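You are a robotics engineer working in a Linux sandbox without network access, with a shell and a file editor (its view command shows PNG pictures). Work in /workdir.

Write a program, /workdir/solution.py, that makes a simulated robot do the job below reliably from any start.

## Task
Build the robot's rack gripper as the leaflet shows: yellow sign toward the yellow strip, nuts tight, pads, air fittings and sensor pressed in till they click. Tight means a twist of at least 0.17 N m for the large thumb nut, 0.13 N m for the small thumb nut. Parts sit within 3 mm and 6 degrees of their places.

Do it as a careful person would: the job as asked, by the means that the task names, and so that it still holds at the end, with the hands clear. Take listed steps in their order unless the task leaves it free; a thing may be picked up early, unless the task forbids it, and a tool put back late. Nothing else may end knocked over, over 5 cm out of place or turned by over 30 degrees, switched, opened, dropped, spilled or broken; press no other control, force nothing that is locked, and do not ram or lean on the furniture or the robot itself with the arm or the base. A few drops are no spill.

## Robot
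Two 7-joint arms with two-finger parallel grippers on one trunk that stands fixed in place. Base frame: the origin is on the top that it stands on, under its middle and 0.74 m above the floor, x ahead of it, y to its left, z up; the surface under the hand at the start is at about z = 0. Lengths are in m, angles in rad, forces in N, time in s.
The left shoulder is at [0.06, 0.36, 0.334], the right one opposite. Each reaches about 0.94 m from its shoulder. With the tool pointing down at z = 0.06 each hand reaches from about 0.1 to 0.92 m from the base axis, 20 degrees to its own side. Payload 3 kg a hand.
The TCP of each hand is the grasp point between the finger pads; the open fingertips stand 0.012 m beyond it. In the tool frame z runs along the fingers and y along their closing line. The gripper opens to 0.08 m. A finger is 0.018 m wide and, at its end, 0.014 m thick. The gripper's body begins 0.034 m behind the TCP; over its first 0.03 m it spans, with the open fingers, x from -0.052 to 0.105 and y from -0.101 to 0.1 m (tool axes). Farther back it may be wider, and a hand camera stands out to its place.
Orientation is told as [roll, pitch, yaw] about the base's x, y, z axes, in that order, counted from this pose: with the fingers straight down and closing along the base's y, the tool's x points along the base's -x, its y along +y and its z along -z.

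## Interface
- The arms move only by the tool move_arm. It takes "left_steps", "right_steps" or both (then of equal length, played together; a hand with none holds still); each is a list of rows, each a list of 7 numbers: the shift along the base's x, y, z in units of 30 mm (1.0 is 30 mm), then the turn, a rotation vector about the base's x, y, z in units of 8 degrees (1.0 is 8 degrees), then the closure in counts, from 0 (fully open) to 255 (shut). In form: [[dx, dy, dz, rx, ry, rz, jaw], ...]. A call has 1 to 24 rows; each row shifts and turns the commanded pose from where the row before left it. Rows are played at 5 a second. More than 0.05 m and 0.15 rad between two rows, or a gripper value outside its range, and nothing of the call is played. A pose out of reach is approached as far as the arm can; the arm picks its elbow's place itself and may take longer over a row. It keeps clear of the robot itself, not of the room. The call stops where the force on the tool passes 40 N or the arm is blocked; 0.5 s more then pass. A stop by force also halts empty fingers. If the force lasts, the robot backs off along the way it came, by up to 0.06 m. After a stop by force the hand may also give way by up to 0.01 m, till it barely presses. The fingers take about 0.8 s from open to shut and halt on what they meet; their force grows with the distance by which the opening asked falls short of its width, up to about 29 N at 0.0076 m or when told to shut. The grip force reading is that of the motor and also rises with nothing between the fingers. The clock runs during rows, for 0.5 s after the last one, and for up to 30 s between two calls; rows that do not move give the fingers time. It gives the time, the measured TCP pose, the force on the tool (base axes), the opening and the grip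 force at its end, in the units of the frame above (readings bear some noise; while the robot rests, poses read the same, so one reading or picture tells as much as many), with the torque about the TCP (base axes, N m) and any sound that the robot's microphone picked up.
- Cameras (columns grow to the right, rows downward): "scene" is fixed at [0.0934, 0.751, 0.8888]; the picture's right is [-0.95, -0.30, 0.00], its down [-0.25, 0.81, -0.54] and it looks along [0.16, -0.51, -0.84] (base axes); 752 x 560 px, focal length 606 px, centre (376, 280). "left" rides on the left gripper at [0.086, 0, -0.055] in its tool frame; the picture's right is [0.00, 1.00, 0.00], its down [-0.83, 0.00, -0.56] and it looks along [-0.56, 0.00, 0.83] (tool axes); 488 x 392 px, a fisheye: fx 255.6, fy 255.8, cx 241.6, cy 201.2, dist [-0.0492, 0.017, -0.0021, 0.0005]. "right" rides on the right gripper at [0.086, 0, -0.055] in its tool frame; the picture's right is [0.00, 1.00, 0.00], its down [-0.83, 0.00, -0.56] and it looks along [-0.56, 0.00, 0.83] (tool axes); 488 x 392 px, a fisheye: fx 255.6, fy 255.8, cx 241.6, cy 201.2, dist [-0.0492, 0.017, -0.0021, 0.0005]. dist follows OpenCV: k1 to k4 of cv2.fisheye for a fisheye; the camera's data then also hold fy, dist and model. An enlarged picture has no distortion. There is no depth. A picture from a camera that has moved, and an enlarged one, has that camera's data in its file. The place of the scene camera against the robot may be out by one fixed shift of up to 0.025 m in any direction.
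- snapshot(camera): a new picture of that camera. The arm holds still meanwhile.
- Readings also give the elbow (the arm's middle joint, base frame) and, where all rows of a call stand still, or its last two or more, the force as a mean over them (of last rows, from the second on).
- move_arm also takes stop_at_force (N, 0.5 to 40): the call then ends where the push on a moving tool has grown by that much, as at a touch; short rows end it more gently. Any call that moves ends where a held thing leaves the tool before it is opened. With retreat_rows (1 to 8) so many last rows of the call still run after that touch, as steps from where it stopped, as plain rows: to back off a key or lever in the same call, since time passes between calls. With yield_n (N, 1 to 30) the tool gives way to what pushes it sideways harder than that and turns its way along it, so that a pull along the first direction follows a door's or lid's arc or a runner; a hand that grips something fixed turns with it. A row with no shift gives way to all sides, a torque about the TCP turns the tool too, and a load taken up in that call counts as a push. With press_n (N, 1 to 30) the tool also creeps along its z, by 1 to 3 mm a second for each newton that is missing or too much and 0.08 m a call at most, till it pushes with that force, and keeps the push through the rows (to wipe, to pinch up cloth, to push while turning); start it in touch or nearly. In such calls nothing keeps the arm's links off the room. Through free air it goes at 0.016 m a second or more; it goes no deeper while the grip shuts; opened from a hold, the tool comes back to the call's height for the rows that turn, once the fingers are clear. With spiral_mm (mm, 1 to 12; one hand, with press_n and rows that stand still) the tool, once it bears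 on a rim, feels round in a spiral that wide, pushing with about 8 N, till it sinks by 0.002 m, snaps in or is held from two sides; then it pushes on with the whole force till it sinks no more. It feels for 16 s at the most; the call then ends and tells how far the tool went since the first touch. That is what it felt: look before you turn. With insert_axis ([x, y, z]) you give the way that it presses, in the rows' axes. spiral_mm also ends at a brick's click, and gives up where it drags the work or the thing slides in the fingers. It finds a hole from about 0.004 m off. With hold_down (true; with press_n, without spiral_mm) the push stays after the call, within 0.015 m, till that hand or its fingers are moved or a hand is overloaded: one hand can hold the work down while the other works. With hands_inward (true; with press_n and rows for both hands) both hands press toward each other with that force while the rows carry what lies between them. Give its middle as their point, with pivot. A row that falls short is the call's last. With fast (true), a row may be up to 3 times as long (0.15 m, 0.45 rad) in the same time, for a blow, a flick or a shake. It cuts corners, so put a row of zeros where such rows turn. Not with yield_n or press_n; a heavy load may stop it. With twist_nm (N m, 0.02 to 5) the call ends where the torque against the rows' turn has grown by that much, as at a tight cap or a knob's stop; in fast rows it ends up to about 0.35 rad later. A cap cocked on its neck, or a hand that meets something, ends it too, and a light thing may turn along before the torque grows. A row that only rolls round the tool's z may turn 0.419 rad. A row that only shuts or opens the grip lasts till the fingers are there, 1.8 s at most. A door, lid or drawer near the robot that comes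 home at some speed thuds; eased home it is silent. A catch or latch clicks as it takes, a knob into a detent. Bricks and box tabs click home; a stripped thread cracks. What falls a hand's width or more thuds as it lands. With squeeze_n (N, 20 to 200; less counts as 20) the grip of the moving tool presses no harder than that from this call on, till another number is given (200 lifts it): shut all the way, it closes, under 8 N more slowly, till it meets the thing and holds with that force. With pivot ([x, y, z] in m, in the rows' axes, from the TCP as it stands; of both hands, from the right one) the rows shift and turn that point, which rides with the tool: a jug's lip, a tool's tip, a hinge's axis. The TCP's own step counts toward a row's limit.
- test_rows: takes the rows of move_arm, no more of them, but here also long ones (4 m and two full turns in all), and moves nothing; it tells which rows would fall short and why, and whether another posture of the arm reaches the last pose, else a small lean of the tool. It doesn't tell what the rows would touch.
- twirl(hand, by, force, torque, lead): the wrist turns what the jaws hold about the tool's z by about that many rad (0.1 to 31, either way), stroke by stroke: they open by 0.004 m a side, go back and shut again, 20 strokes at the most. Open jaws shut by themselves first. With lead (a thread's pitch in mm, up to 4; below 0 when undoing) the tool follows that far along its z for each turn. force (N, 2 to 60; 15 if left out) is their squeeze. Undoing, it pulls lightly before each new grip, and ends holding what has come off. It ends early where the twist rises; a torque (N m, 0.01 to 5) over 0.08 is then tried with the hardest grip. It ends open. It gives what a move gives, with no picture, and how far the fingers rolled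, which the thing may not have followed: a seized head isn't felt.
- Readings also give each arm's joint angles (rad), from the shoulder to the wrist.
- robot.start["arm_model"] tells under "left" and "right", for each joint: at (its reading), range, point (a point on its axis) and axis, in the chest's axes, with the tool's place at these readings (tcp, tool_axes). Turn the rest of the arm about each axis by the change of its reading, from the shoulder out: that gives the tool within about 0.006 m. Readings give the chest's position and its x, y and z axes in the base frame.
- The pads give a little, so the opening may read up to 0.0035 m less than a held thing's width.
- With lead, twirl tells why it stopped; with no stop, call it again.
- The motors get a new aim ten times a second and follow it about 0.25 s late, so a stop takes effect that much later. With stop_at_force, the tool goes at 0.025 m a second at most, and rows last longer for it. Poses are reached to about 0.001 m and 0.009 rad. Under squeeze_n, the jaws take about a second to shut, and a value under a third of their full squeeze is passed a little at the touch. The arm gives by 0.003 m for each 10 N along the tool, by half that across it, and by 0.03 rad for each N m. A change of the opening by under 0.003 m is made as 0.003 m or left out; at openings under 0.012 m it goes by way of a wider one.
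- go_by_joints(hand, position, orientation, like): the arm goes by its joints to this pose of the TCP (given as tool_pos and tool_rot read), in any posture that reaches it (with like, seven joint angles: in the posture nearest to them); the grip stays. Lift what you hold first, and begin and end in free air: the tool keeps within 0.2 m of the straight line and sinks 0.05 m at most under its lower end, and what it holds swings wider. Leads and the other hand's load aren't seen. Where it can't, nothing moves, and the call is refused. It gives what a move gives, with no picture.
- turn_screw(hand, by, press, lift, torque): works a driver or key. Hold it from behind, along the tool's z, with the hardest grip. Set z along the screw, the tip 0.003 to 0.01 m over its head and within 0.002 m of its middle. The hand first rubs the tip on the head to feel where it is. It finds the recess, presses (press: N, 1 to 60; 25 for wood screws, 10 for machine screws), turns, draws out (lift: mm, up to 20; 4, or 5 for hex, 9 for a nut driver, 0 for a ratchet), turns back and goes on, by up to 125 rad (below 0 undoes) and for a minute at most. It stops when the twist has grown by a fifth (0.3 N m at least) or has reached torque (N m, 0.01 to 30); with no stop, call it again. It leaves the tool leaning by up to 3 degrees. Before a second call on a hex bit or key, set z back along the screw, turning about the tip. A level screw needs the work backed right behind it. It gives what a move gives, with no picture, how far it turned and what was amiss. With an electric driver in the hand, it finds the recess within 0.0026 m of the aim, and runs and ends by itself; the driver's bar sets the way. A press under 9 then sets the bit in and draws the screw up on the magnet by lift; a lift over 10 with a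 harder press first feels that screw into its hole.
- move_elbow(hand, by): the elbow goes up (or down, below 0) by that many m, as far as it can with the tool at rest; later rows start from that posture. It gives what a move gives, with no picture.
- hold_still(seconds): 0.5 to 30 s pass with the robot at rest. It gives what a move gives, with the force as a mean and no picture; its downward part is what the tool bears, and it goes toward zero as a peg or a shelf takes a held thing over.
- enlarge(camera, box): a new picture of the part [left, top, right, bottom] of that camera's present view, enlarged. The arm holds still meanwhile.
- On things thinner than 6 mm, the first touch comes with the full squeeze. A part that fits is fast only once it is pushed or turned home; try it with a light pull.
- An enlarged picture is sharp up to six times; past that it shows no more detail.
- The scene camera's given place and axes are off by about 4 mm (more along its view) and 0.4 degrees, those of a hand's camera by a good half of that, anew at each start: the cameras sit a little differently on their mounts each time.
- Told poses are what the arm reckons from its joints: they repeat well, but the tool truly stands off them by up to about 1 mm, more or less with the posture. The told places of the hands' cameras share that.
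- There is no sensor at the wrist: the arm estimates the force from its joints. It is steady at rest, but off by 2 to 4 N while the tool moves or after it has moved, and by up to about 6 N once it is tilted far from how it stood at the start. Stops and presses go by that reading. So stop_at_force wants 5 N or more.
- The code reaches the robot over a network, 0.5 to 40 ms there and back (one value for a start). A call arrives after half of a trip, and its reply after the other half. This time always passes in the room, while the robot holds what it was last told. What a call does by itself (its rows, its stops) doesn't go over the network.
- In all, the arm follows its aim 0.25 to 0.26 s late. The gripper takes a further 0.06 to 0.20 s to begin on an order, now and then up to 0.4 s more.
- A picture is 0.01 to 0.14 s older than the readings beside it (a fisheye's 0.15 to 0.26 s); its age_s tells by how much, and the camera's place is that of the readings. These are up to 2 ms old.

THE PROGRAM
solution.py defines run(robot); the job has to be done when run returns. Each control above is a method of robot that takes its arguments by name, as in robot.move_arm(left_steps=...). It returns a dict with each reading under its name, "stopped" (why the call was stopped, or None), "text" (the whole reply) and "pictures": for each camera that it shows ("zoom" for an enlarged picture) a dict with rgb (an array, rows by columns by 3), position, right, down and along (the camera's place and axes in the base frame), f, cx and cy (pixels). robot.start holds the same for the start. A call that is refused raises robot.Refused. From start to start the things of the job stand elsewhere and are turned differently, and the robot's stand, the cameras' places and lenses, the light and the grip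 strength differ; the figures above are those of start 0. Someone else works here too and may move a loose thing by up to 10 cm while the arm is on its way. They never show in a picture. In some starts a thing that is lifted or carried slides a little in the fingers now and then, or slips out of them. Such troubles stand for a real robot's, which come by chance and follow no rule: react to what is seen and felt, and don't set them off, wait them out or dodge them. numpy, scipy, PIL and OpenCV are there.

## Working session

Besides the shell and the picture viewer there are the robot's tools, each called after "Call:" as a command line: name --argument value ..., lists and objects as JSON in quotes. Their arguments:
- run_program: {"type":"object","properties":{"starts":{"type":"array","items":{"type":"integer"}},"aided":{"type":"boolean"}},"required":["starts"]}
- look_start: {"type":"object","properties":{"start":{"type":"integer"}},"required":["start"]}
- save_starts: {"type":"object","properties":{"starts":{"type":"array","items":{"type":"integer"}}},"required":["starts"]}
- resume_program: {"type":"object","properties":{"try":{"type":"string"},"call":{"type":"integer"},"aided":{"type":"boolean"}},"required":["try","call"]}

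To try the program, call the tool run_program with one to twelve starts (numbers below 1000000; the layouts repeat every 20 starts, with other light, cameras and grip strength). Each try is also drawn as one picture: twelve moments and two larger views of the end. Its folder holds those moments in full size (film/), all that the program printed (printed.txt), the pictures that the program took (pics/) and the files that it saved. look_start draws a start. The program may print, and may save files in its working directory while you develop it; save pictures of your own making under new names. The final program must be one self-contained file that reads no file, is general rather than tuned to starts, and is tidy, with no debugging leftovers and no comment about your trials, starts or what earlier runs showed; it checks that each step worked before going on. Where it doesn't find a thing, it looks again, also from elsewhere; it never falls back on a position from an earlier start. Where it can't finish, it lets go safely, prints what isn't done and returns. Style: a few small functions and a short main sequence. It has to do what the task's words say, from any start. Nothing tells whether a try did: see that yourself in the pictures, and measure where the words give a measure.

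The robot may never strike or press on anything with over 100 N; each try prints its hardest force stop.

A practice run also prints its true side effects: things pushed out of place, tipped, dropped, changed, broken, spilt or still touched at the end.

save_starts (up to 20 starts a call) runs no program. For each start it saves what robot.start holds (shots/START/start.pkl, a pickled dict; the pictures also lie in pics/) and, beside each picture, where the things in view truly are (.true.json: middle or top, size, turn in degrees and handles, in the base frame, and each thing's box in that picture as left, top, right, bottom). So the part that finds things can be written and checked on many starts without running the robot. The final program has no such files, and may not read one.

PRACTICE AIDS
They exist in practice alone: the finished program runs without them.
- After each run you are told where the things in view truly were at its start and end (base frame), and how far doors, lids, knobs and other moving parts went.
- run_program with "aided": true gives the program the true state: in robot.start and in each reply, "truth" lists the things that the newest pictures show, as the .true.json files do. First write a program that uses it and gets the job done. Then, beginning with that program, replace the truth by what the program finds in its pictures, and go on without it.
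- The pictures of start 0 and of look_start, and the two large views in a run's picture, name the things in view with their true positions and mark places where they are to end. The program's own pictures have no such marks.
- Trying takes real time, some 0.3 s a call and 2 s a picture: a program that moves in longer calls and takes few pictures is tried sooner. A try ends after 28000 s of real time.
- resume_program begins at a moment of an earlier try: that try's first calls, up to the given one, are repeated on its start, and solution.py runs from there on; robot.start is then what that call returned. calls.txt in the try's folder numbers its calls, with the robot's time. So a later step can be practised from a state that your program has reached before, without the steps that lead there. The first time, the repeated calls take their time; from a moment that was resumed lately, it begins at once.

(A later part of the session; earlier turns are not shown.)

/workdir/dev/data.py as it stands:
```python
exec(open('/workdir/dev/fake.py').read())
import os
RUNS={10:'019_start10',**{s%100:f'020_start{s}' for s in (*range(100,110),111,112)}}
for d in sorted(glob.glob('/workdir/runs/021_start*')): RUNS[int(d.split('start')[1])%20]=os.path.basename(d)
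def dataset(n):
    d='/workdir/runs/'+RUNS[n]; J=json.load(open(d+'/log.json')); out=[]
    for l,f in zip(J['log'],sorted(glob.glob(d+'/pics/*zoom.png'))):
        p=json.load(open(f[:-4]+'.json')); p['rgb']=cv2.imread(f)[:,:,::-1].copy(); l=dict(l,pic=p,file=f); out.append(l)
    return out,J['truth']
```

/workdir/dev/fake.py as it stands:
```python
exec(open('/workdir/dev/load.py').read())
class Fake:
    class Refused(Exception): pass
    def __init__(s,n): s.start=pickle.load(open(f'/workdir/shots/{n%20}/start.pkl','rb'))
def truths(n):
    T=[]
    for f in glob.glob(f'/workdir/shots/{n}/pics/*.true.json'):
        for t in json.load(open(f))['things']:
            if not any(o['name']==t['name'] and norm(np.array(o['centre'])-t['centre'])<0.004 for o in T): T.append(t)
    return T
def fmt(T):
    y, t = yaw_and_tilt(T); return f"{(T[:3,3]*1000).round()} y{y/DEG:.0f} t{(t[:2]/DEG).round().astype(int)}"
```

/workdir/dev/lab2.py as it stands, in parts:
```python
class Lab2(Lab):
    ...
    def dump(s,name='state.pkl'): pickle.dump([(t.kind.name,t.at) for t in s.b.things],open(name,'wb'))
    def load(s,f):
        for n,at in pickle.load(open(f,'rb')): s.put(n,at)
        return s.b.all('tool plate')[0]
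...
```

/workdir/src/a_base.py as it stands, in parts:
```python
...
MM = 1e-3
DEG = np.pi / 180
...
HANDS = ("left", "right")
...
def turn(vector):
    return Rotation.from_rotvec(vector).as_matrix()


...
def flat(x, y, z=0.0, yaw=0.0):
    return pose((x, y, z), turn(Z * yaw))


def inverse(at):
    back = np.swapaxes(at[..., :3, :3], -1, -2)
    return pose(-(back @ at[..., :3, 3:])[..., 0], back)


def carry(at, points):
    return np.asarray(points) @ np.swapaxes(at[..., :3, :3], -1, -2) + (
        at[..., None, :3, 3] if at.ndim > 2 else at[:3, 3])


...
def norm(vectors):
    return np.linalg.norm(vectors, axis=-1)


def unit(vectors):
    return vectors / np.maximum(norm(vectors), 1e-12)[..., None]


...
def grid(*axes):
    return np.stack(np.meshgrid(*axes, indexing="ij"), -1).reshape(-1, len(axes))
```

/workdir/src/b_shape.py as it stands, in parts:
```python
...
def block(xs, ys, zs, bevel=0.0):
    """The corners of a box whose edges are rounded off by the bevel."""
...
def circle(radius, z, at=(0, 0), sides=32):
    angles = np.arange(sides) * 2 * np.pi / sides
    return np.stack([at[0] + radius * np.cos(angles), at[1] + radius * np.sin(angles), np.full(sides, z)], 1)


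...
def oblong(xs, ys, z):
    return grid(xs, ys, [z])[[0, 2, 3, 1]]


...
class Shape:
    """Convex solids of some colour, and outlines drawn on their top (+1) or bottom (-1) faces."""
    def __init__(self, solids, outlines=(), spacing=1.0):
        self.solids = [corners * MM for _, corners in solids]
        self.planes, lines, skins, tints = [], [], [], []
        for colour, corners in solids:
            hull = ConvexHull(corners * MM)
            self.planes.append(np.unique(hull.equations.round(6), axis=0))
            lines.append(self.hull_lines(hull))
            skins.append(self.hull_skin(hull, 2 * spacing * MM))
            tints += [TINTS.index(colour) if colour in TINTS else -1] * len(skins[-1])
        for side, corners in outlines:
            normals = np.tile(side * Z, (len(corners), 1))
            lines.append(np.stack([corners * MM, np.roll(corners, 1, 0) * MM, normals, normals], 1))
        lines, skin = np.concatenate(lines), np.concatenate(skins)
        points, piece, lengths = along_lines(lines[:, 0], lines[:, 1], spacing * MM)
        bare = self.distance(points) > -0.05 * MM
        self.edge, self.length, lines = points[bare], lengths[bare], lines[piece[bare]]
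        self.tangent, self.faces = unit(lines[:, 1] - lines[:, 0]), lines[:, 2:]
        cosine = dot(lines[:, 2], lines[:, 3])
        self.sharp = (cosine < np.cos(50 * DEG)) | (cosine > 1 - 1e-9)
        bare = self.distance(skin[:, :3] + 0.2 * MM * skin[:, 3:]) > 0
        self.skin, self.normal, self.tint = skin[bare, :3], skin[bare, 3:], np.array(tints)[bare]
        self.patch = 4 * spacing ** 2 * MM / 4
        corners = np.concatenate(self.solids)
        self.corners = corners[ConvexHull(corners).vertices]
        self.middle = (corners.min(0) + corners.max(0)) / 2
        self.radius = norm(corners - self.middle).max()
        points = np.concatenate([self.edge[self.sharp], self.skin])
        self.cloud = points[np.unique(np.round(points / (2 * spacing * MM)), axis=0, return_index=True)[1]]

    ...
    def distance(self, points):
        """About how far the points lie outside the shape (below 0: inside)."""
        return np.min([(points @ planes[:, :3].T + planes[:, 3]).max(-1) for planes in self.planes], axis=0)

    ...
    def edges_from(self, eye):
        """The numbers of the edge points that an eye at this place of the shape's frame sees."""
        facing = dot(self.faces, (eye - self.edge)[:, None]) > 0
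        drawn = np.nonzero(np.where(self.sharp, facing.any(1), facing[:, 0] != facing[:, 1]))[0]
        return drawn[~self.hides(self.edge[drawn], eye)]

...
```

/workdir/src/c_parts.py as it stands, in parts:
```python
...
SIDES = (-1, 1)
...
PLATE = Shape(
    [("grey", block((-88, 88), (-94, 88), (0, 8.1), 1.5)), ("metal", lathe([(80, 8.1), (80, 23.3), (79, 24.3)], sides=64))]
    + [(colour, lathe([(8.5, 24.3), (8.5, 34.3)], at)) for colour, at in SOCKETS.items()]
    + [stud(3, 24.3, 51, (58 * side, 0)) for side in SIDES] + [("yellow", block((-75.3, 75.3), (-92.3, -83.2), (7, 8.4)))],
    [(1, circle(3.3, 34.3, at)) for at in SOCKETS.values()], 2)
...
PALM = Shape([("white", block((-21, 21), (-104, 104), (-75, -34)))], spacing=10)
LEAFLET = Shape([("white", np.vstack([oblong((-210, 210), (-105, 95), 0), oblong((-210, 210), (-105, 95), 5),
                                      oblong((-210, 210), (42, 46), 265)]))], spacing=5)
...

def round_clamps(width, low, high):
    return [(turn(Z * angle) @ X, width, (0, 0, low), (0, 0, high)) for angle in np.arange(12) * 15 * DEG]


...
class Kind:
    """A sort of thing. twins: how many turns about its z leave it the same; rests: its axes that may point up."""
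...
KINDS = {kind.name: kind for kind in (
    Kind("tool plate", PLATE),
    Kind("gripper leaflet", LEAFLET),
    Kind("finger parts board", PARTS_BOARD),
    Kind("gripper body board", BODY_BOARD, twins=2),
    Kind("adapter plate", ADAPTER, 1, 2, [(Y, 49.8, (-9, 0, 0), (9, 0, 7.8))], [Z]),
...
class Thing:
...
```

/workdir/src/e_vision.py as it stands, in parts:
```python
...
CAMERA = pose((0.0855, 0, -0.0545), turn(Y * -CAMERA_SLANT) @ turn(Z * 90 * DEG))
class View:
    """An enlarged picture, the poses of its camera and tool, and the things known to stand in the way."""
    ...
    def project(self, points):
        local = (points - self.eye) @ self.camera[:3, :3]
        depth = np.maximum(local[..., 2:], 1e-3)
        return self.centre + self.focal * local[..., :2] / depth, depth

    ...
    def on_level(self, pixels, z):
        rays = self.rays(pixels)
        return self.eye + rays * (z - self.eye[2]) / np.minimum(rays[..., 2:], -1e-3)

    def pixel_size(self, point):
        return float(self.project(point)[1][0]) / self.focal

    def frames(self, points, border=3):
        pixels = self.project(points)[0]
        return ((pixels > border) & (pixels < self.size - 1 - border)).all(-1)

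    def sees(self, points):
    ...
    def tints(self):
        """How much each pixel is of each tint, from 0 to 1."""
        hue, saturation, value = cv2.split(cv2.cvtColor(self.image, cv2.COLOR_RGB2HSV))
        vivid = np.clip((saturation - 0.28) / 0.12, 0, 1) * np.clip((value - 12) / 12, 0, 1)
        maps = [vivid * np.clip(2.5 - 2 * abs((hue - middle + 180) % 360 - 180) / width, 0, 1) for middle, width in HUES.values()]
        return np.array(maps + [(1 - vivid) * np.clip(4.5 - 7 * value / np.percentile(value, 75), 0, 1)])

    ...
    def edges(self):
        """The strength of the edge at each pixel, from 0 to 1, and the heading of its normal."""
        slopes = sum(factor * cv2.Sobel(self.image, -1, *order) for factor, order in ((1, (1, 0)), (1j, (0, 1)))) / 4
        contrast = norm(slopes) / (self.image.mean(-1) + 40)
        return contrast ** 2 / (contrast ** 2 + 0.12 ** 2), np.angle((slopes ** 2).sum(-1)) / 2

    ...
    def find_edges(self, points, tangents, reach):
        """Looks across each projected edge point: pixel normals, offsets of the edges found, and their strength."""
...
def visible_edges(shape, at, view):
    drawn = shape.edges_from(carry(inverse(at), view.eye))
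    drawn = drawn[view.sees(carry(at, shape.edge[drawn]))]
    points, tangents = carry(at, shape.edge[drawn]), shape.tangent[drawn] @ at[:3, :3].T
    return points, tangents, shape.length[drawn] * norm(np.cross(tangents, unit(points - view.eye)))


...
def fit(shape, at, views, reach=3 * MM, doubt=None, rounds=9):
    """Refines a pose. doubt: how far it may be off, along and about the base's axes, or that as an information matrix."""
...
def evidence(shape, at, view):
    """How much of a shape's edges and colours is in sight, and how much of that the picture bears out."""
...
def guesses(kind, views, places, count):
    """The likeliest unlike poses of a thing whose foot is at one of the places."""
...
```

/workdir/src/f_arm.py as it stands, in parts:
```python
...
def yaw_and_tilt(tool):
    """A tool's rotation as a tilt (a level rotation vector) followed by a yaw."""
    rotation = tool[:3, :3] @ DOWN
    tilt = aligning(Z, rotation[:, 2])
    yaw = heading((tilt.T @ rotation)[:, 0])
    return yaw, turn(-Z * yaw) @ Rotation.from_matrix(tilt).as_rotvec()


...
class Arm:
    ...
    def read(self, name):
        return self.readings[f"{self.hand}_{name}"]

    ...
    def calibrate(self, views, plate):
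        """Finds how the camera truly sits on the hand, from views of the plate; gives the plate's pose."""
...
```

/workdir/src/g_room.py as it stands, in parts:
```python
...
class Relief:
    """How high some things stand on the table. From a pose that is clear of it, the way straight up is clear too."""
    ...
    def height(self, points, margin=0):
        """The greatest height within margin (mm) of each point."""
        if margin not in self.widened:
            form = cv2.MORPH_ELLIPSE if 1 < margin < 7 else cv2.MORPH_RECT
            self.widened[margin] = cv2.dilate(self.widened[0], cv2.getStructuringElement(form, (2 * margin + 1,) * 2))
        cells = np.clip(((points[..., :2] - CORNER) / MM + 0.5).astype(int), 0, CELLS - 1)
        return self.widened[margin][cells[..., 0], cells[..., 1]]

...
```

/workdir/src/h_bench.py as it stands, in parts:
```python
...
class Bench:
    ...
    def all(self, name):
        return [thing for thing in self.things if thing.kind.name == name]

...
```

View /workdir/pics/m.png

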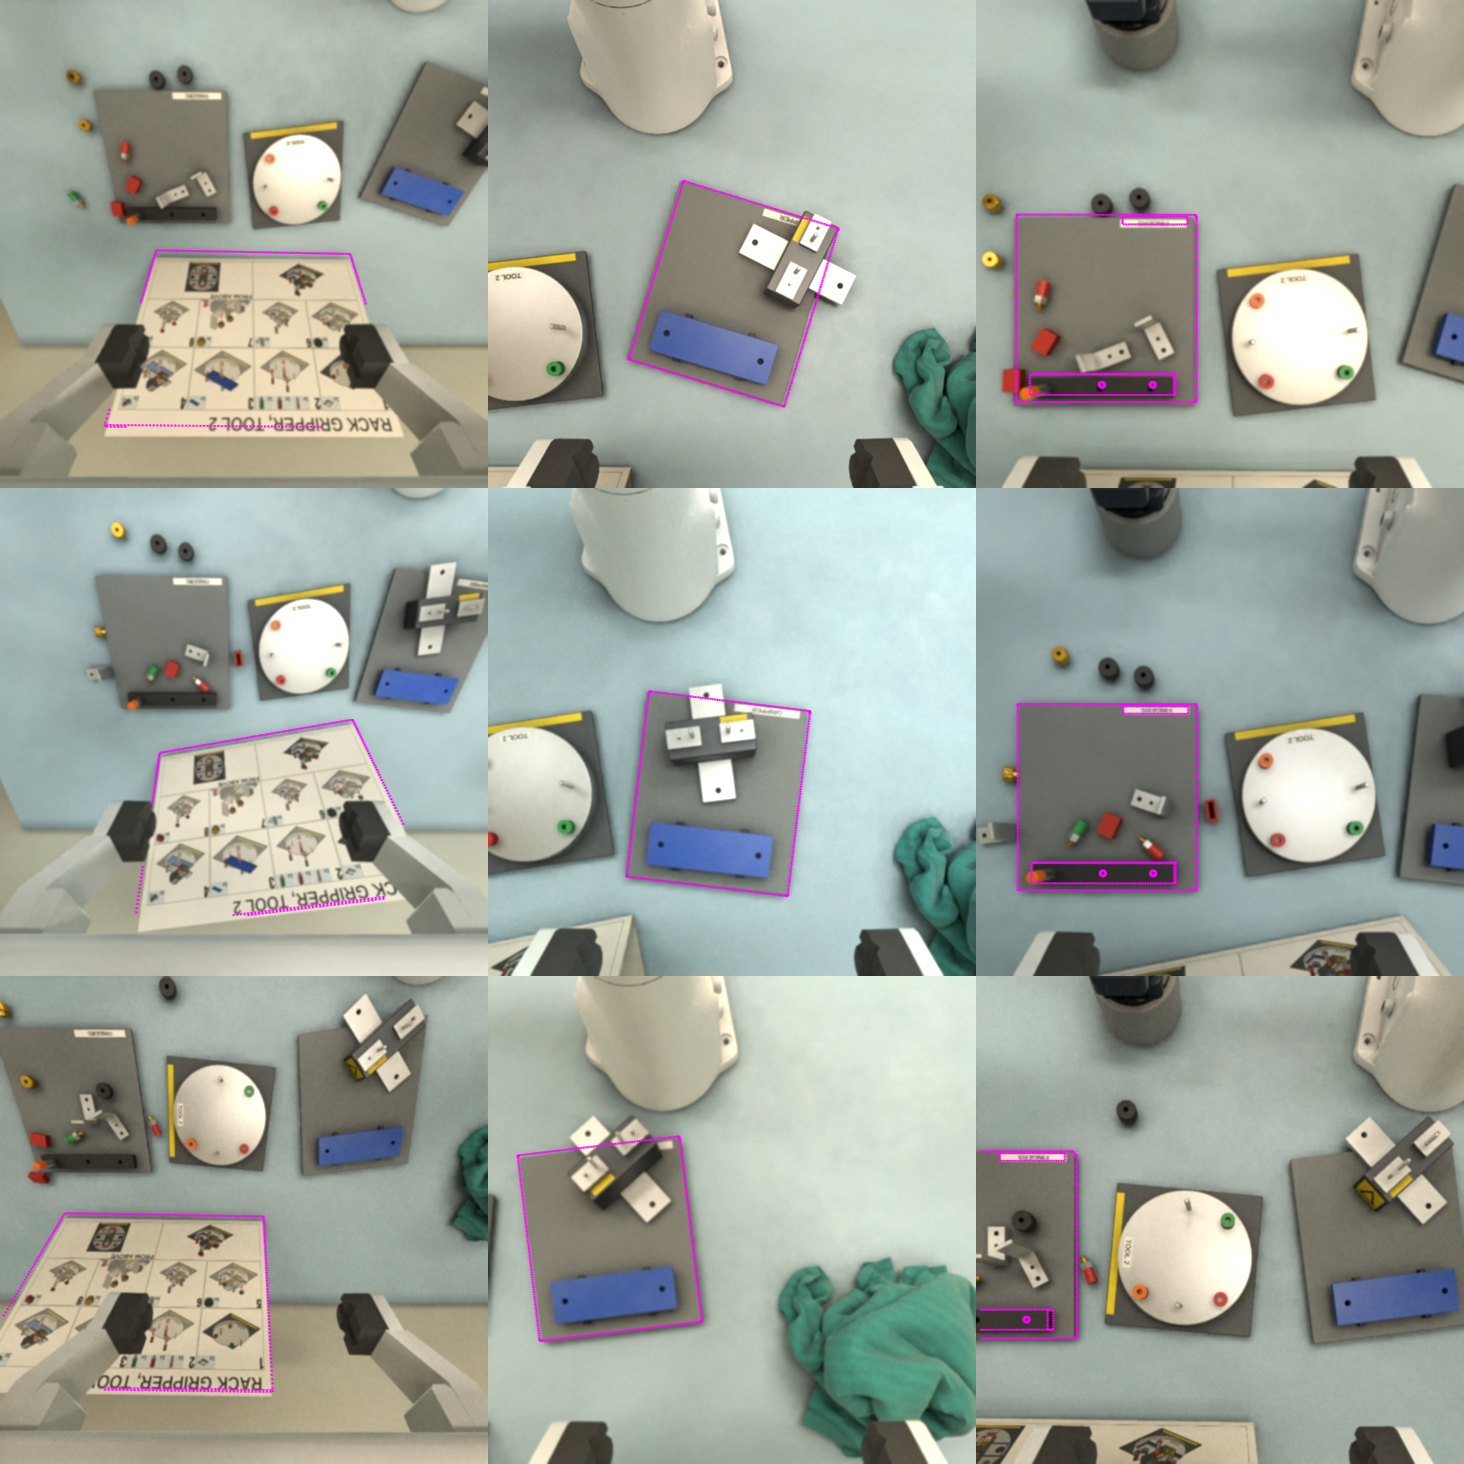

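```bash
cd /workdir; export OPENBLAS_NUM_THREADS=1; cat >> dev/data.py <<'E'
def calibrated(n):
    """views with calibrated mounts, cached"""
    L,T=dataset(n); f=f'/workdir/dev/cal{n}.pkl'
    if not os.path.exists(f):
        b=Bench(Fake(n)); t=[t for t in T if t['name']=='tool plate'][0]; P=flat(*t['centre'][:2],0,t['yaw']*DEG)@flat(0,.003); M={}
        for a in b.arms:
            M['plate'+a.hand]=a.calibrate([View(l['pic'],CAMERA,l['gap']) for l in L if l['tag']=='cal' and l['hand']==a.hand],P); M[a.hand]=a.mount
        pickle.dump(M,open(f,'wb'))
    M=pickle.load(open(f,'rb'))
    for l in L: l['view']=View(l['pic'],M[l['hand']],l['gap'])
    return L,T,M
E
python3 - <<'E'
__name__='x'; exec(open('/workdir/dev/p1.py').read())
D=[calibrated(n) for n in range(20)]
print([t for t in D[0][1] if 'leaf' in t['name'] or 'board' in t['name']])
print(np.array([(M['plateleft']-M['plateright'])[:3,3]*1000 for _,_,M in D]).std(0))
def seg(v,at,a,b):
    p=carry(at,np.linspace(a,b,60)*MM); p=p[v.sees(p)]
    if len(p)<3: return 0
    _,o,s=v.find_edges(p,np.tile(unit(p[-1]-p[0]),(len(p),1)),1.5); return (s*np.exp(-o**2/2)).sum()
A=[]
for L,T,M in D:
    t=[t for t in T if 'leaf' in t['name']][0]; A.append(([l['view'] for l in L[:4]],flat(*t['centre'][:2],0,t['yaw']*DEG)))
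def tot(a,b,idx=(2,)): return round(sum(seg(vs[i],at,a,b) for vs,at in A for i in idx))
for z in (0,5,10,15): print('front z',z,[(y,tot((-200,y,z),(200,y,z),(0,1,2,3))) for y in range(-106,-88,2)])
for z in (255,260,265,270): print('top z',z,[(y,tot((-200,y,z),(200,y,z))) for y in range(40,70,3)])
for w in (206,208,210,212): print('side w',w,[(y,tot((w,-98,5),(w,y,265))+tot((-w,-98,5),(-w,y,265))) for y in range(30,76,6)])
B=[]
for L,T,M in D:
    t=[t for t in T if 'body board' in t['name']][0]; B.append((L[3]['view'],flat(*t['centre'][:2],0,t['yaw']*DEG)))
def tb(a,b): return round(sum(seg(v,at,a,b) for v,at in B))
print('label y',[(y,tb((-85,y,11),(-15,y,11))) for y in range(-116,-98)])
print('label x',[(x,tb((x,-111,11),(x,-104,11))) for x in [*range(-96,-84),*range(-16,-4)]])
E
```

```text
[{'name': 'gripper leaflet', 'centre': [0.643, 0.116, 0.133], 'size': [0.42, 0.193, 0.265], 'yaw': -91.0, 'tilt': 0, 'foot_top_z': [0.0, 0.265]}, {'name': 'finger parts board', 'centre': [0.352, -0.04, 0.012], 'size': [0.22, 0.23, 0.024], 'yaw': -90.0, 'tilt': 0, 'foot_top_z': [0.0, 0.024]}, {'name': 'gripper body board', 'centre': [0.333, 0.451, 0.009], 'size': [0.2, 0.23, 0.018], 'yaw': -107.0, 'tilt': 0, 'foot_top_z': [0.0, 0.018]}]
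[0.62 0.44 1.3 ]
front z 0 [(-106, 305), (-104, 576), (-102, 858), (-100, 1066), (-98, 1189), (-96, 1500), (-94, 1731), (-92, 1274), (-90, 930)]
front z 5 [(-106, 609), (-104, 824), (-102, 966), (-100, 1192), (-98, 1490), (-96, 1722), (-94, 1233), (-92, 882), (-90, 861)]
front z 10 [(-106, 794), (-104, 874), (-102, 1182), (-100, 1486), (-98, 1659), (-96, 1214), (-94, 852), (-92, 874), (-90, 1045)]
front z 15 [(-106, 797), (-104, 1179), (-102, 1468), (-100, 1557), (-98, 1185), (-96, 849), (-94, 905), (-92, 1053), (-90, 856)]
top z 255 [(40, 203), (43, 169), (46, 162), (49, 163), (52, 178), (55, 179), (58, 194), (61, 143), (64, 73), (67, 102)]
top z 260 [(40, 153), (43, 167), (46, 173), (49, 179), (52, 159), (55, 91), (58, 80), (61, 159), (64, 171), (67, 79)]
top z 265 [(40, 176), (43, 160), (46, 111), (49, 83), (52, 125), (55, 168), (58, 105), (61, 45), (64, 14), (67, 4)]
top z 270 [(40, 94), (43, 111), (46, 138), (49, 124), (52, 61), (55, 20), (58, 4), (61, 3), (64, 3), (67, 2)]
side w 206 [(30, 713), (36, 698), (42, 676), (48, 592), (54, 474), (60, 469), (66, 512), (72, 535)]
side w 208 [(30, 887), (36, 936), (42, 961), (48, 948), (54, 801), (60, 624), (66, 558), (72, 556)]
side w 210 [(30, 704), (36, 831), (42, 954), (48, 1078), (54, 1161), (60, 1060), (66, 897), (72, 790)]
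side w 212 [(30, 303), (36, 382), (42, 499), (48, 653), (54, 852), (60, 1027), (66, 1025), (72, 946)]
label y [(-116, 436), (-115, 461), (-114, 468), (-113, 522), (-112, 557), (-111, 510), (-110, 431), (-109, 366), (-108, 302), (-107, 275), (-106, 295), (-105, 327), (-104, 419), (-103, 523), (-102, 528), (-101, 429), (-100, 330), (-99, 298)]
label x [(-96, 111), (-95, 92), (-94, 125), (-93, 209), (-92, 378), (-91, 582), (-90, 723), (-89, 644), (-88, 405), (-87, 207), (-86, 128), (-85, 163), (-16, 342), (-15, 328), (-14, 286), (-13, 232), (-12, 271), (-11, 388), (-10, 488), (-9, 498), (-8, 408), (-7, 293), (-6, 179), (-5, 141)]
```

```bash
cd /workdir; export OPENBLAS_NUM_THREADS=1; python3 - <<'E'
p='src/c_parts.py'; s=open(p).read()
a=s.index('LEAFLET = Shape'); b=s.index('def round_clamps')
s=s[:a]+'''LEAFLET = Shape([("white", np.vstack([oblong((-210, 210), (-94.5, 96), 0), oblong((-210, 210), (-96.5, 96), 4),
                                      oblong((-210, 210), (55, 59), 265)]))], spacing=5)
BODY_BOARD = Shape([("grey", block((-100, 100), (-115, 115), (0, 11), 2))]
                   + [("grey", block((40 * side - 5, 40 * side + 5), (41, 99), (11, 18))) for side in SIDES],
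                   [(1, oblong((-90, -9.5), (-112, -102.6), 11))], 3)


'''+s[b:]
s=s.replace('Kind("gripper body board", BODY_BOARD, twins=2)','Kind("gripper body board", BODY_BOARD)')
open(p,'w').write(s)
E
cat > src/i_find.py <<'E'


# ---------------------------------------------------------------- finding the things

SMALL_KINDS = [kind for kind in KINDS.values() if kind.small]
Sighting = namedtuple("Sighting", "score share thing")


def loose_marks(view, things):
    """The pixels on edges that belong to none of these things."""
    claimed = np.zeros(view.size[::-1], np.uint8)
    width = int(np.ceil(2 + 2.5 * MM / view.pixel_size(view.on_level(view.size / 2, 0))))
    for shape, at in [(thing.shape, thing.at) for thing in things] + [screen[:2] for screen in view.screens]:
        lines = view.project(carry(at, shape.edge[shape.edges_from(carry(inverse(at), view.eye))]))[0]
        for pixel in lines[(abs(lines) < 2000).all(1)].astype(int):
            cv2.circle(claimed, pixel.tolist(), width, 1, -1)
        for patch in shape.cover:
            pixels, depth = view.project(carry(at, patch))
            if depth.min() > 0.02:
                outline = cv2.convexHull(pixels.astype(np.int32))
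                cv2.polylines(cv2.fillConvexPoly(claimed, outline, 1), [outline], True, 1, 2 * width)
    return (view.edges[0] > 0.55) & (claimed == 0)


def gap_below(thing, others):
    """How far a thing is from resting on the table or on the others (below 0: it is sunk into them)."""
    points = carry(thing.at, thing.shape.cloud)
    return min([points[:, 2].min()] + [other.shape.distance(carry(inverse(other.at), points)).min() for other in others
                                       if norm(other.middle - thing.middle) < other.shape.radius + thing.shape.radius])


def sighting(thing, views, others):
    seen, found = sum(evidence(thing.shape, thing.at, view) for view in views) + (1e-6, 0)
    penalty = 0.1 * np.clip(abs(gap_below(thing, others)) / (2 * MM) - 1, 0, 1) * thing.kind.small
    return Sighting(found - (0.45 + penalty) * seen, found / seen, thing)


def sightings(kind, views, places, others, count):
    """Poses of a thing that the views bear out, the best first."""
    slack = (4 * MM, 0.25) if kind.small else (3 * MM, 0.01) if len(views) > 1 else (MM, 0.002)
    doubt = (kind.step * 2,) * 2 + slack[:1] + slack[1:] * 2 + (0.25,)
    found = [sighting(Thing(kind, fit(kind.shape, at, views, 1.1 * kind.step, doubt)), views, others)
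             for _, at in (guesses(kind, views, places, count) if len(places) else [])]
    return sorted(found, key=lambda one: -one.score)


def small_things(bench, views, middle, radius):
    """The small parts that lie within a radius of a point."""
    fixed = [thing for thing in bench.things if thing.fitted or not thing.kind.small]
    relief, view = Relief(fixed), views[0]
    places = middle * (1, 1, 0) + grid(*[np.arange(-radius, radius, 3 * MM)] * 2, [0])
    places = places[norm((places - middle)[:, :2]) < radius]
    levels = [relief.height(places + 12 * MM * turn(Z * way * np.pi / 2) @ X) for way in range(4)]
    places = np.unique(np.concatenate([places + Z * level[:, None] for level in (np.min(levels, 0), relief.height(places))]), axis=0)
    places = places[view.frames(places + 10 * MM * Z)]
    columns, rows = view.project(places + 10 * MM * Z)[0].astype(int).T
    marks, found = loose_marks(view, fixed), []
    for kind in SMALL_KINDS:
        tint = np.bincount(kind.shape.tint + 1)[1:]
        mask = view.tints[tint.argmax()] > 0.5 if len(tint) else marks
        mask = cv2.morphologyEx(mask.astype(np.uint8), cv2.MORPH_OPEN, np.ones((2, 2)))
        near = [cv2.distanceTransform(1 - one.astype(np.uint8), cv2.DIST_L2, 3)[rows, columns] * view.pixel_size(middle)
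                for one in (mask, marks)]
        found += sightings(kind, views, places[(near[0] < 0.4 * kind.shape.radius) & (near[1] < 12 * MM)], fixed, 10)
    return sorted(found, key=lambda one: -one.score)
E
python3 - <<'E'
p='/workdir/src/b_shape.py'; s=open(p).read()
s=s.replace('''        lines, skin = np.concatenate(lines), np.concatenate(skins)''','''        self.cover = [corners * MM for _, corners in outlines] + [solid for solid in self.solids if np.ptp(solid[:, 2]) > 16.5 * MM or np.ptp(solid[:, :2], axis=0).max() < 0.155]
        lines, skin = np.concatenate(lines), np.concatenate(skins)''')
open(p,'w').write(s)
E
cat > dev/p2.py <<'E'
_n=__name__; __name__='x'; exec(open('/workdir/dev/p1.py').read()); __name__=_n
def bigs(n,L,T,M):
    b=Bench(Fake(n))
    for t in T:
        k=KINDS.get(t['name'])
        if k and not k.small:
            at=flat(*t['centre'][:2],t['foot_top_z'][0],t['yaw']*DEG)
            b.things.append(Thing(k,M['plateright'] if k.name=='tool plate' else at))
    return b
def tiltof(at): return np.arccos(at[2,2])/DEG
def centre(th):
    return th.middle
def match(th,T):
    c=[(norm(th.middle-t['centre']),t) for t in T if t['name']==th.kind.name]; d,t=min(c,key=lambda x:x[0])
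    return d*1000,tiltof(th.at)-t['tilt'],t
if __name__=='__main__':
  for n in map(int,sys.argv[1:]):
    L,T,M=calibrated(n); b=bigs(n,L,T,M)
    for tag in sorted({l['tag'] for l in L if l['tag'].startswith('spot')}):
        ls=[l for l in L if l['tag']==tag]; V=[l['view'] for l in ls]; c=np.array(ls[0]['point']); t0=time.time()
        F=small_things(b,V,c,0.055)
        print(n,tag,len(V),f'{time.time()-t0:.1f}s',[t['name'] for t in T if t['name'] in KINDS and KINDS[t['name']].small and norm((c-t['centre'])[:2])<0.052])
        for s in F[:5]:
            d,dt,t=match(s.thing,T); print(f"    {s.thing.kind.name:18s} {s.score:.2f} {s.share:.2f} d={d:.0f} dt={dt:.0f}")
E
python3 dev/p2.py 2
```

```text
2 spot0 3 8.3s ['finger pad', 'red air fitting']
    finger pad         0.27 0.75 d=2 dt=-10
    finger pad         0.27 0.74 d=2 dt=-42
    finger pad         0.21 0.67 d=1 dt=2
    finger pad         0.19 0.66 d=2 dt=-40
    finger pad         0.13 0.60 d=3 dt=10
2 spot1 1 1.4s ['small thumb nut']
    small thumb nut    0.06 0.84 d=2 dt=-0
    small thumb nut    0.01 0.52 d=3 dt=46
    small thumb nut    0.01 0.48 d=2 dt=76
    gripper finger     -0.01 0.43 d=185 dt=101
    large thumb nut    -0.03 0.32 d=129 dt=79
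2 spot2 3 7.3s ['gripper finger', 'finger pad', 'rack sensor']
    finger pad         0.30 0.79 d=3 dt=-2
    finger pad         0.18 0.68 d=1 dt=-10
    finger pad         0.16 0.63 d=1 dt=-1
    finger pad         0.15 0.61 d=1 dt=3
    finger pad         0.14 0.59 d=3 dt=17
2 spot3 3 3.1s ['small thumb nut']
    small thumb nut    0.16 0.78 d=1 dt=4
    small thumb nut    0.05 0.53 d=3 dt=163
    small thumb nut    0.02 0.49 d=6 dt=87
    small thumb nut    -0.01 0.44 d=7 dt=98
    small thumb nut    -0.03 0.40 d=8 dt=29
2 spot4 3 5.3s ['large thumb nut', 'green air fitting']
    large thumb nut    0.21 0.78 d=1 dt=7
    large thumb nut    0.21 0.77 d=1 dt=1
    green air fitting  0.20 0.73 d=1 dt=-0
    large thumb nut    0.14 0.65 d=2 dt=54
    green air fitting  0.13 0.63 d=1 dt=-6
2 spot5 3 5.1s ['gripper finger']
    gripper finger     0.11 0.56 d=1 dt=-0
    large thumb nut    0.02 0.57 d=163 dt=3
    large thumb nut    0.01 0.57 d=158 dt=32
    large thumb nut    0.01 0.57 d=158 dt=42
    large thumb nut    0.01 0.56 d=164 dt=46
2 spot6 3 2.5s ['large thumb nut']
    large thumb nut    0.27 0.87 d=1 dt=2
    large thumb nut    0.18 0.72 d=2 dt=22
    large thumb nut    0.13 0.61 d=4 dt=163
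    large thumb nut    0.13 0.61 d=4 dt=139
    large thumb nut    0.13 0.63 d=5 dt=130
```

```bash
cd /workdir; export OPENBLAS_NUM_THREADS=1; cat >> dev/p1.py <<'E'
def crop(v,shape,at,size=300,span=None):
    c=carry(at,shape.middle); px=v.project(c)[0]; half=(span or shape.radius*1.25)/v.pixel_size(c); k=size/2/half
    A=np.array([[k,0,size/2-k*px[0]],[0,k,size/2-k*px[1]]]); im=cv2.warpAffine(np.clip(v.image[:,:,::-1]*1.4,0,255).astype(np.uint8),A,(size,size),flags=cv2.INTER_CUBIC)
    P,Tn,_=visible_edges(shape,at,v)
    if len(P):
        reach=max(1.5,0.6*MM/v.pixel_size(c)); _,o,s=v.find_edges(P,Tn,reach); s=s*np.exp(-.7*(o/reach)**2)
        for p,q in zip(v.project(P)[0]*k+A[:,2],s): cv2.circle(im,tuple(np.round(p*16).astype(int)),16,(255,int(255*q),int(255*(1-q))) ,-1,cv2.LINE_AA,4)
    return im
def sheet(ims,cols=6,f='pics/m.png'):
    ims=ims+[ims[0]*0]*(-len(ims)%cols); cv2.imwrite(f,np.vstack([np.hstack(ims[i:i+cols]) for i in range(0,len(ims),cols)]))
E
python3 - <<'E'
__name__='x'; exec(open('/workdir/dev/p2.py').read())
n=2; L,T,M=calibrated(n); b=bigs(n,L,T,M); ims=[]
for tag,picks in (('spot0',[('finger pad',0),('finger pad',2)]),('spot5',[('gripper finger',0)]),('spot2',[('gripper finger',0),('rack sensor',0)]),('spot3',[('small thumb nut',0)]),('spot4',[('large thumb nut',0),('green air fitting',0)])):
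    ls=[l for l in L if l['tag']==tag]; V=[l['view'] for l in ls]; F=small_things(b,V,np.array(ls[0]['point']),0.055)
    for nm,i in picks:
        s=[s for s in F if s.thing.kind.name==nm][i]; print(nm,s[:2],match(s.thing,T)[:2]); ims+=[crop(v,s.thing.shape,s.thing.at) for v in V]
sheet(ims)
E
```

```text
finger pad (np.float64(0.27402687181603397), np.float64(0.7459304240388627)) (np.float64(1.8887461115931867), np.float64(-10.44553263759147))
finger pad (np.float64(0.20851789495601813), np.float64(0.6723615407200371)) (np.float64(1.1769423768090668), np.float64(2.305144908961836))
gripper finger (np.float64(0.10655105725709679), np.float64(0.5620286573288932)) (np.float64(0.9944602127911725), np.float64(-0.0891066506162872))
gripper finger (np.float64(0.11042526528445795), np.float64(0.5559416139267256)) (np.float64(2.4382079331266757), np.float64(0.45369977427577196))
rack sensor (np.float64(0.012947740787690565), np.float64(0.5783935602866613)) (np.float64(4.18521438118647), np.float64(13.249302141879127))
small thumb nut (np.float64(0.15857152566096805), np.float64(0.7756149938760428)) (np.float64(1.2460942478286121), np.float64(3.5696195748126662))
large thumb nut (np.float64(0.2138241321091751), np.float64(0.7755661250613384)) (np.float64(0.9272362317374723), np.float64(6.587896863734653))
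green air fitting (np.float64(0.20355813165691528), np.float64(0.7335309581165135)) (np.float64(0.7375493628434122), np.float64(-0.46175947264389094))
```

View /workdir/pics/m.png

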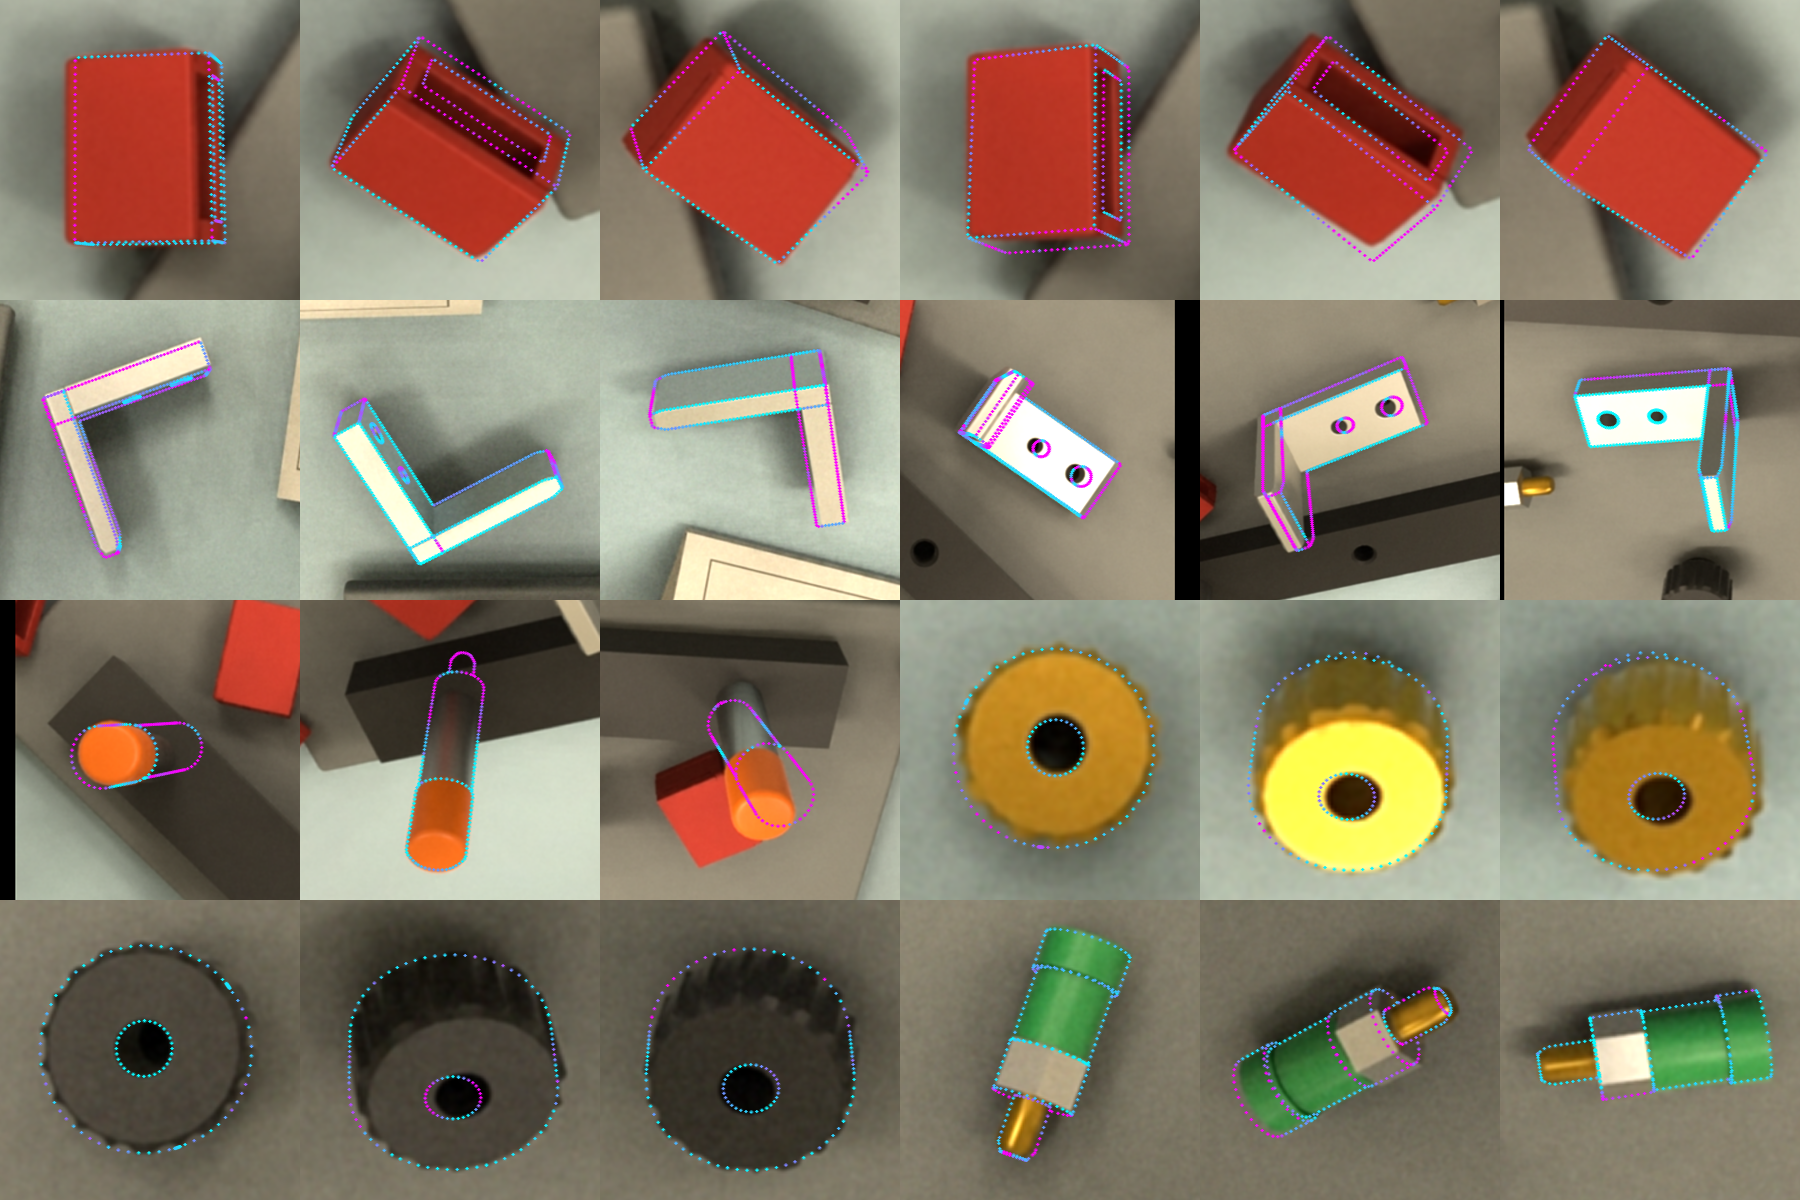

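```bash
cd /workdir; export OPENBLAS_NUM_THREADS=1; python3 - <<'E'
__name__='x'; exec(open('/workdir/dev/p2.py').read())
for n in (0,2,5,8,14,16):
    L,T,M=calibrated(n)
    for h in HANDS:
        P=M['plate'+h]; C=M[h]@inverse(CAMERA); s=f"{n} {h[0]} C {(C[:3,3]*1000).round(1)} {(Rotation.from_matrix(C[:3,:3]).as_rotvec()*1000).round()} z{P[2,3]*1000:.1f} |"
        for l in L:
            if l['tag']=='cal' and l['hand']==h:
                v=l['view']; Q=fit(PLATE,P,[v],2*MM,(.003,)*3+(.01,)*3); d=(carry(Q,PLATE.middle)-carry(P,PLATE.middle))@v.camera[:3,:3]*1000; e=evidence(PLATE,Q,v)
                s+=f" {d.round(1)} y{yaw_and_tilt(v.tool)[0]/DEG:.0f} {e[1]/e[0]:.2f}"
        print(s)
E
grep -n -B1 PIC runs/020_start102/trace.txt | grep -v PIC | grep -v '^--' | sed -n '19,26p' | cut -c1-220
```

```text
0 l C [ 1.8  1.2 -0.8] [-9. -8. -1.] z-0.0 | [ 0.  -0.1  0.2] y-12 0.93 [-1.4  0.3  1.5] y168 0.71 [-0.4  0.   1.2] y-72 0.78 [-0.9  0.4  0.4] y48 0.93
0 r C [1.3 0.6 5.2] [  4.  -3. -18.] z-1.5 | [-0.5  0.1 -0.2] y-115 0.93 [ 0.6  0.8 -0.1] y-15 0.87 [-0.   1.2  0.2] y105 0.83 [-0.4  0.4 -0.5] y-135 0.79
2 l C [ 1.8 -2.4 -4. ] [-5. -7. 10.] z-0.4 | [-0.1 -0.2  0.7] y-19 0.93 [ 0.8 -0.4  0.6] y161 0.87 [0.3 0.  0.6] y-79 0.91 [ 0.1 -0.5  0.3] y21 0.93
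2 r C [ 1.   1.5 -1.4] [-7. -3.  0.] z-1.0 | [-0.2 -0.1  0.9] y-109 0.93 [-1.8  0.4  1.4] y-9 0.89 [-0.9 -0.9  0.8] y111 0.84 [-0.2  0.   0.9] y-129 0.86
5 l C [-0.4  1.6 -1.1] [-1.  1. -3.] z0.3 | [-0.3  0.1 -0. ] y-13 0.93 [ 0.2  0.1 -0.1] y166 0.85 [ 0.  -0.4 -0. ] y-73 0.88 [0.  0.2 0.1] y47 0.90
5 r C [ 0.3 -1.2 -0.3] [-0.  1. -2.] z-0.9 | [ 0.1 -0.   0.2] y-112 0.92 [-0.1  0.2 -0.2] y-12 0.87 [ 0.2 -0.1 -0. ] y108 0.83 [-0.2 -0.1 -0.1] y-132 0.83
8 l C [ 3.  -1.  -4.9] [-2.  1.  1.] z0.2 | [ 0.  -0.  -0.2] y-28 0.93 [ 0.1 -0.2  0.3] y152 0.87 [-0.   0.   0.1] y-87 0.87 [-0.1  0.2 -0.1] y32 0.91
8 r C [ 0.8  1.1 -0.3] [-13.  -9.  11.] z-0.1 | [-1.7  0.1 -0.6] y45 0.93 [-0.5  0.4 -0.3] y-15 0.86 [-1.3 -0.7 -0.2] y105 0.82 [ 0.  -1.  -0.6] y-135 0.80
14 l C [ 2.7 -0.7 -1.7] [-0. -1.  4.] z0.8 | [ 0.4 -0.  -0.1] y-55 0.92 [ 0.1 -0.1  0.2] y145 0.83 [-0.4  0.1  0. ] y-95 0.85 [-0.2  0.  -0. ] y25 0.87
14 r C [ 1.6 -0.3  0.7] [ 2. -3. -1.] z-0.3 | [-0.   0.1 -0.2] y63 0.93 [ 0.1  0.2 -0.1] y-17 0.85 [ 0.1 -0.2  0. ] y103 0.89 [-0.2 -0.1  0.2] y-137 0.80
16 l C [ 0.7 -1.4 -0.9] [-11.  -6.  24.] z-2.3 | [ 0.2 -0.5 -0.1] y5 0.41 [-0.5 -0.7  0.7] y165 0.39 [0.3 0.2 1.8] y-75 0.54 [ 0.1 -1.5 -0.1] y45 0.59
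16 r C [ 1.9 -2.2 -1.1] [-0. -0.  1.] z-0.7 | [ 0.   0.1 -0. ] y-110 0.93 [ 0.1  0.2 -0.5] y-10 0.88 [-0.1 -0.1  0.2] y110 0.85 [ 0.  -0.1  0.3] y-130 0.85
50-72 121s look_round>move r 7  [ 442.3 -162.1  152.9] y32 t[ 0 34] F [ 1.3  1.2 -1.1] Tz -0.01 gap 80.0 q   
52-75 124s look_round>move r 12  [ 369.2 -162.4  150.9] y-28 t[0 0] F [-0.1 -1.   0. ] Tz 0.08 gap 80.0 q   
55-79 131s look_round>move r 7  [ 450.7 -189.   151.7] y172 t[0 0] F [-0.1 -0.4  0.5] Tz 0.02 gap 80.0 q   
57-82 136s look_round>move r 19  [ 281.8 -160.1  151.4] y64 t[ 0 34] F [ 2.3  0.2 -0.2] Tz -0.29 gap 80.0 q   
59-85 138s look_round>move r 9  [448.5 -42.1 151.9] y44 t[ 0 34] F [ 0.2  0.2 -1.7] Tz -0.12 gap 80.0 q   
61-88 142s look_round>move r 12  [379.4 -56.2 150.9] y-16 t[0 0] F [ 1.1 -0.2  0.2] Tz -0.08 gap 80.0 q   
64-92 149s look_round>move r 7  [463.3 -65.8 150.8] y-176 t[0 0] F [0.1 0.4 0.6] Tz -0.02 gap 80.0 q   
69-99 166s look_round>move l 9  [217.3 -99.1 152.4] y-57 t[ 0 34] F [2.8 2.2 1.9] Tz 0.31 gap 80.0 q   
```

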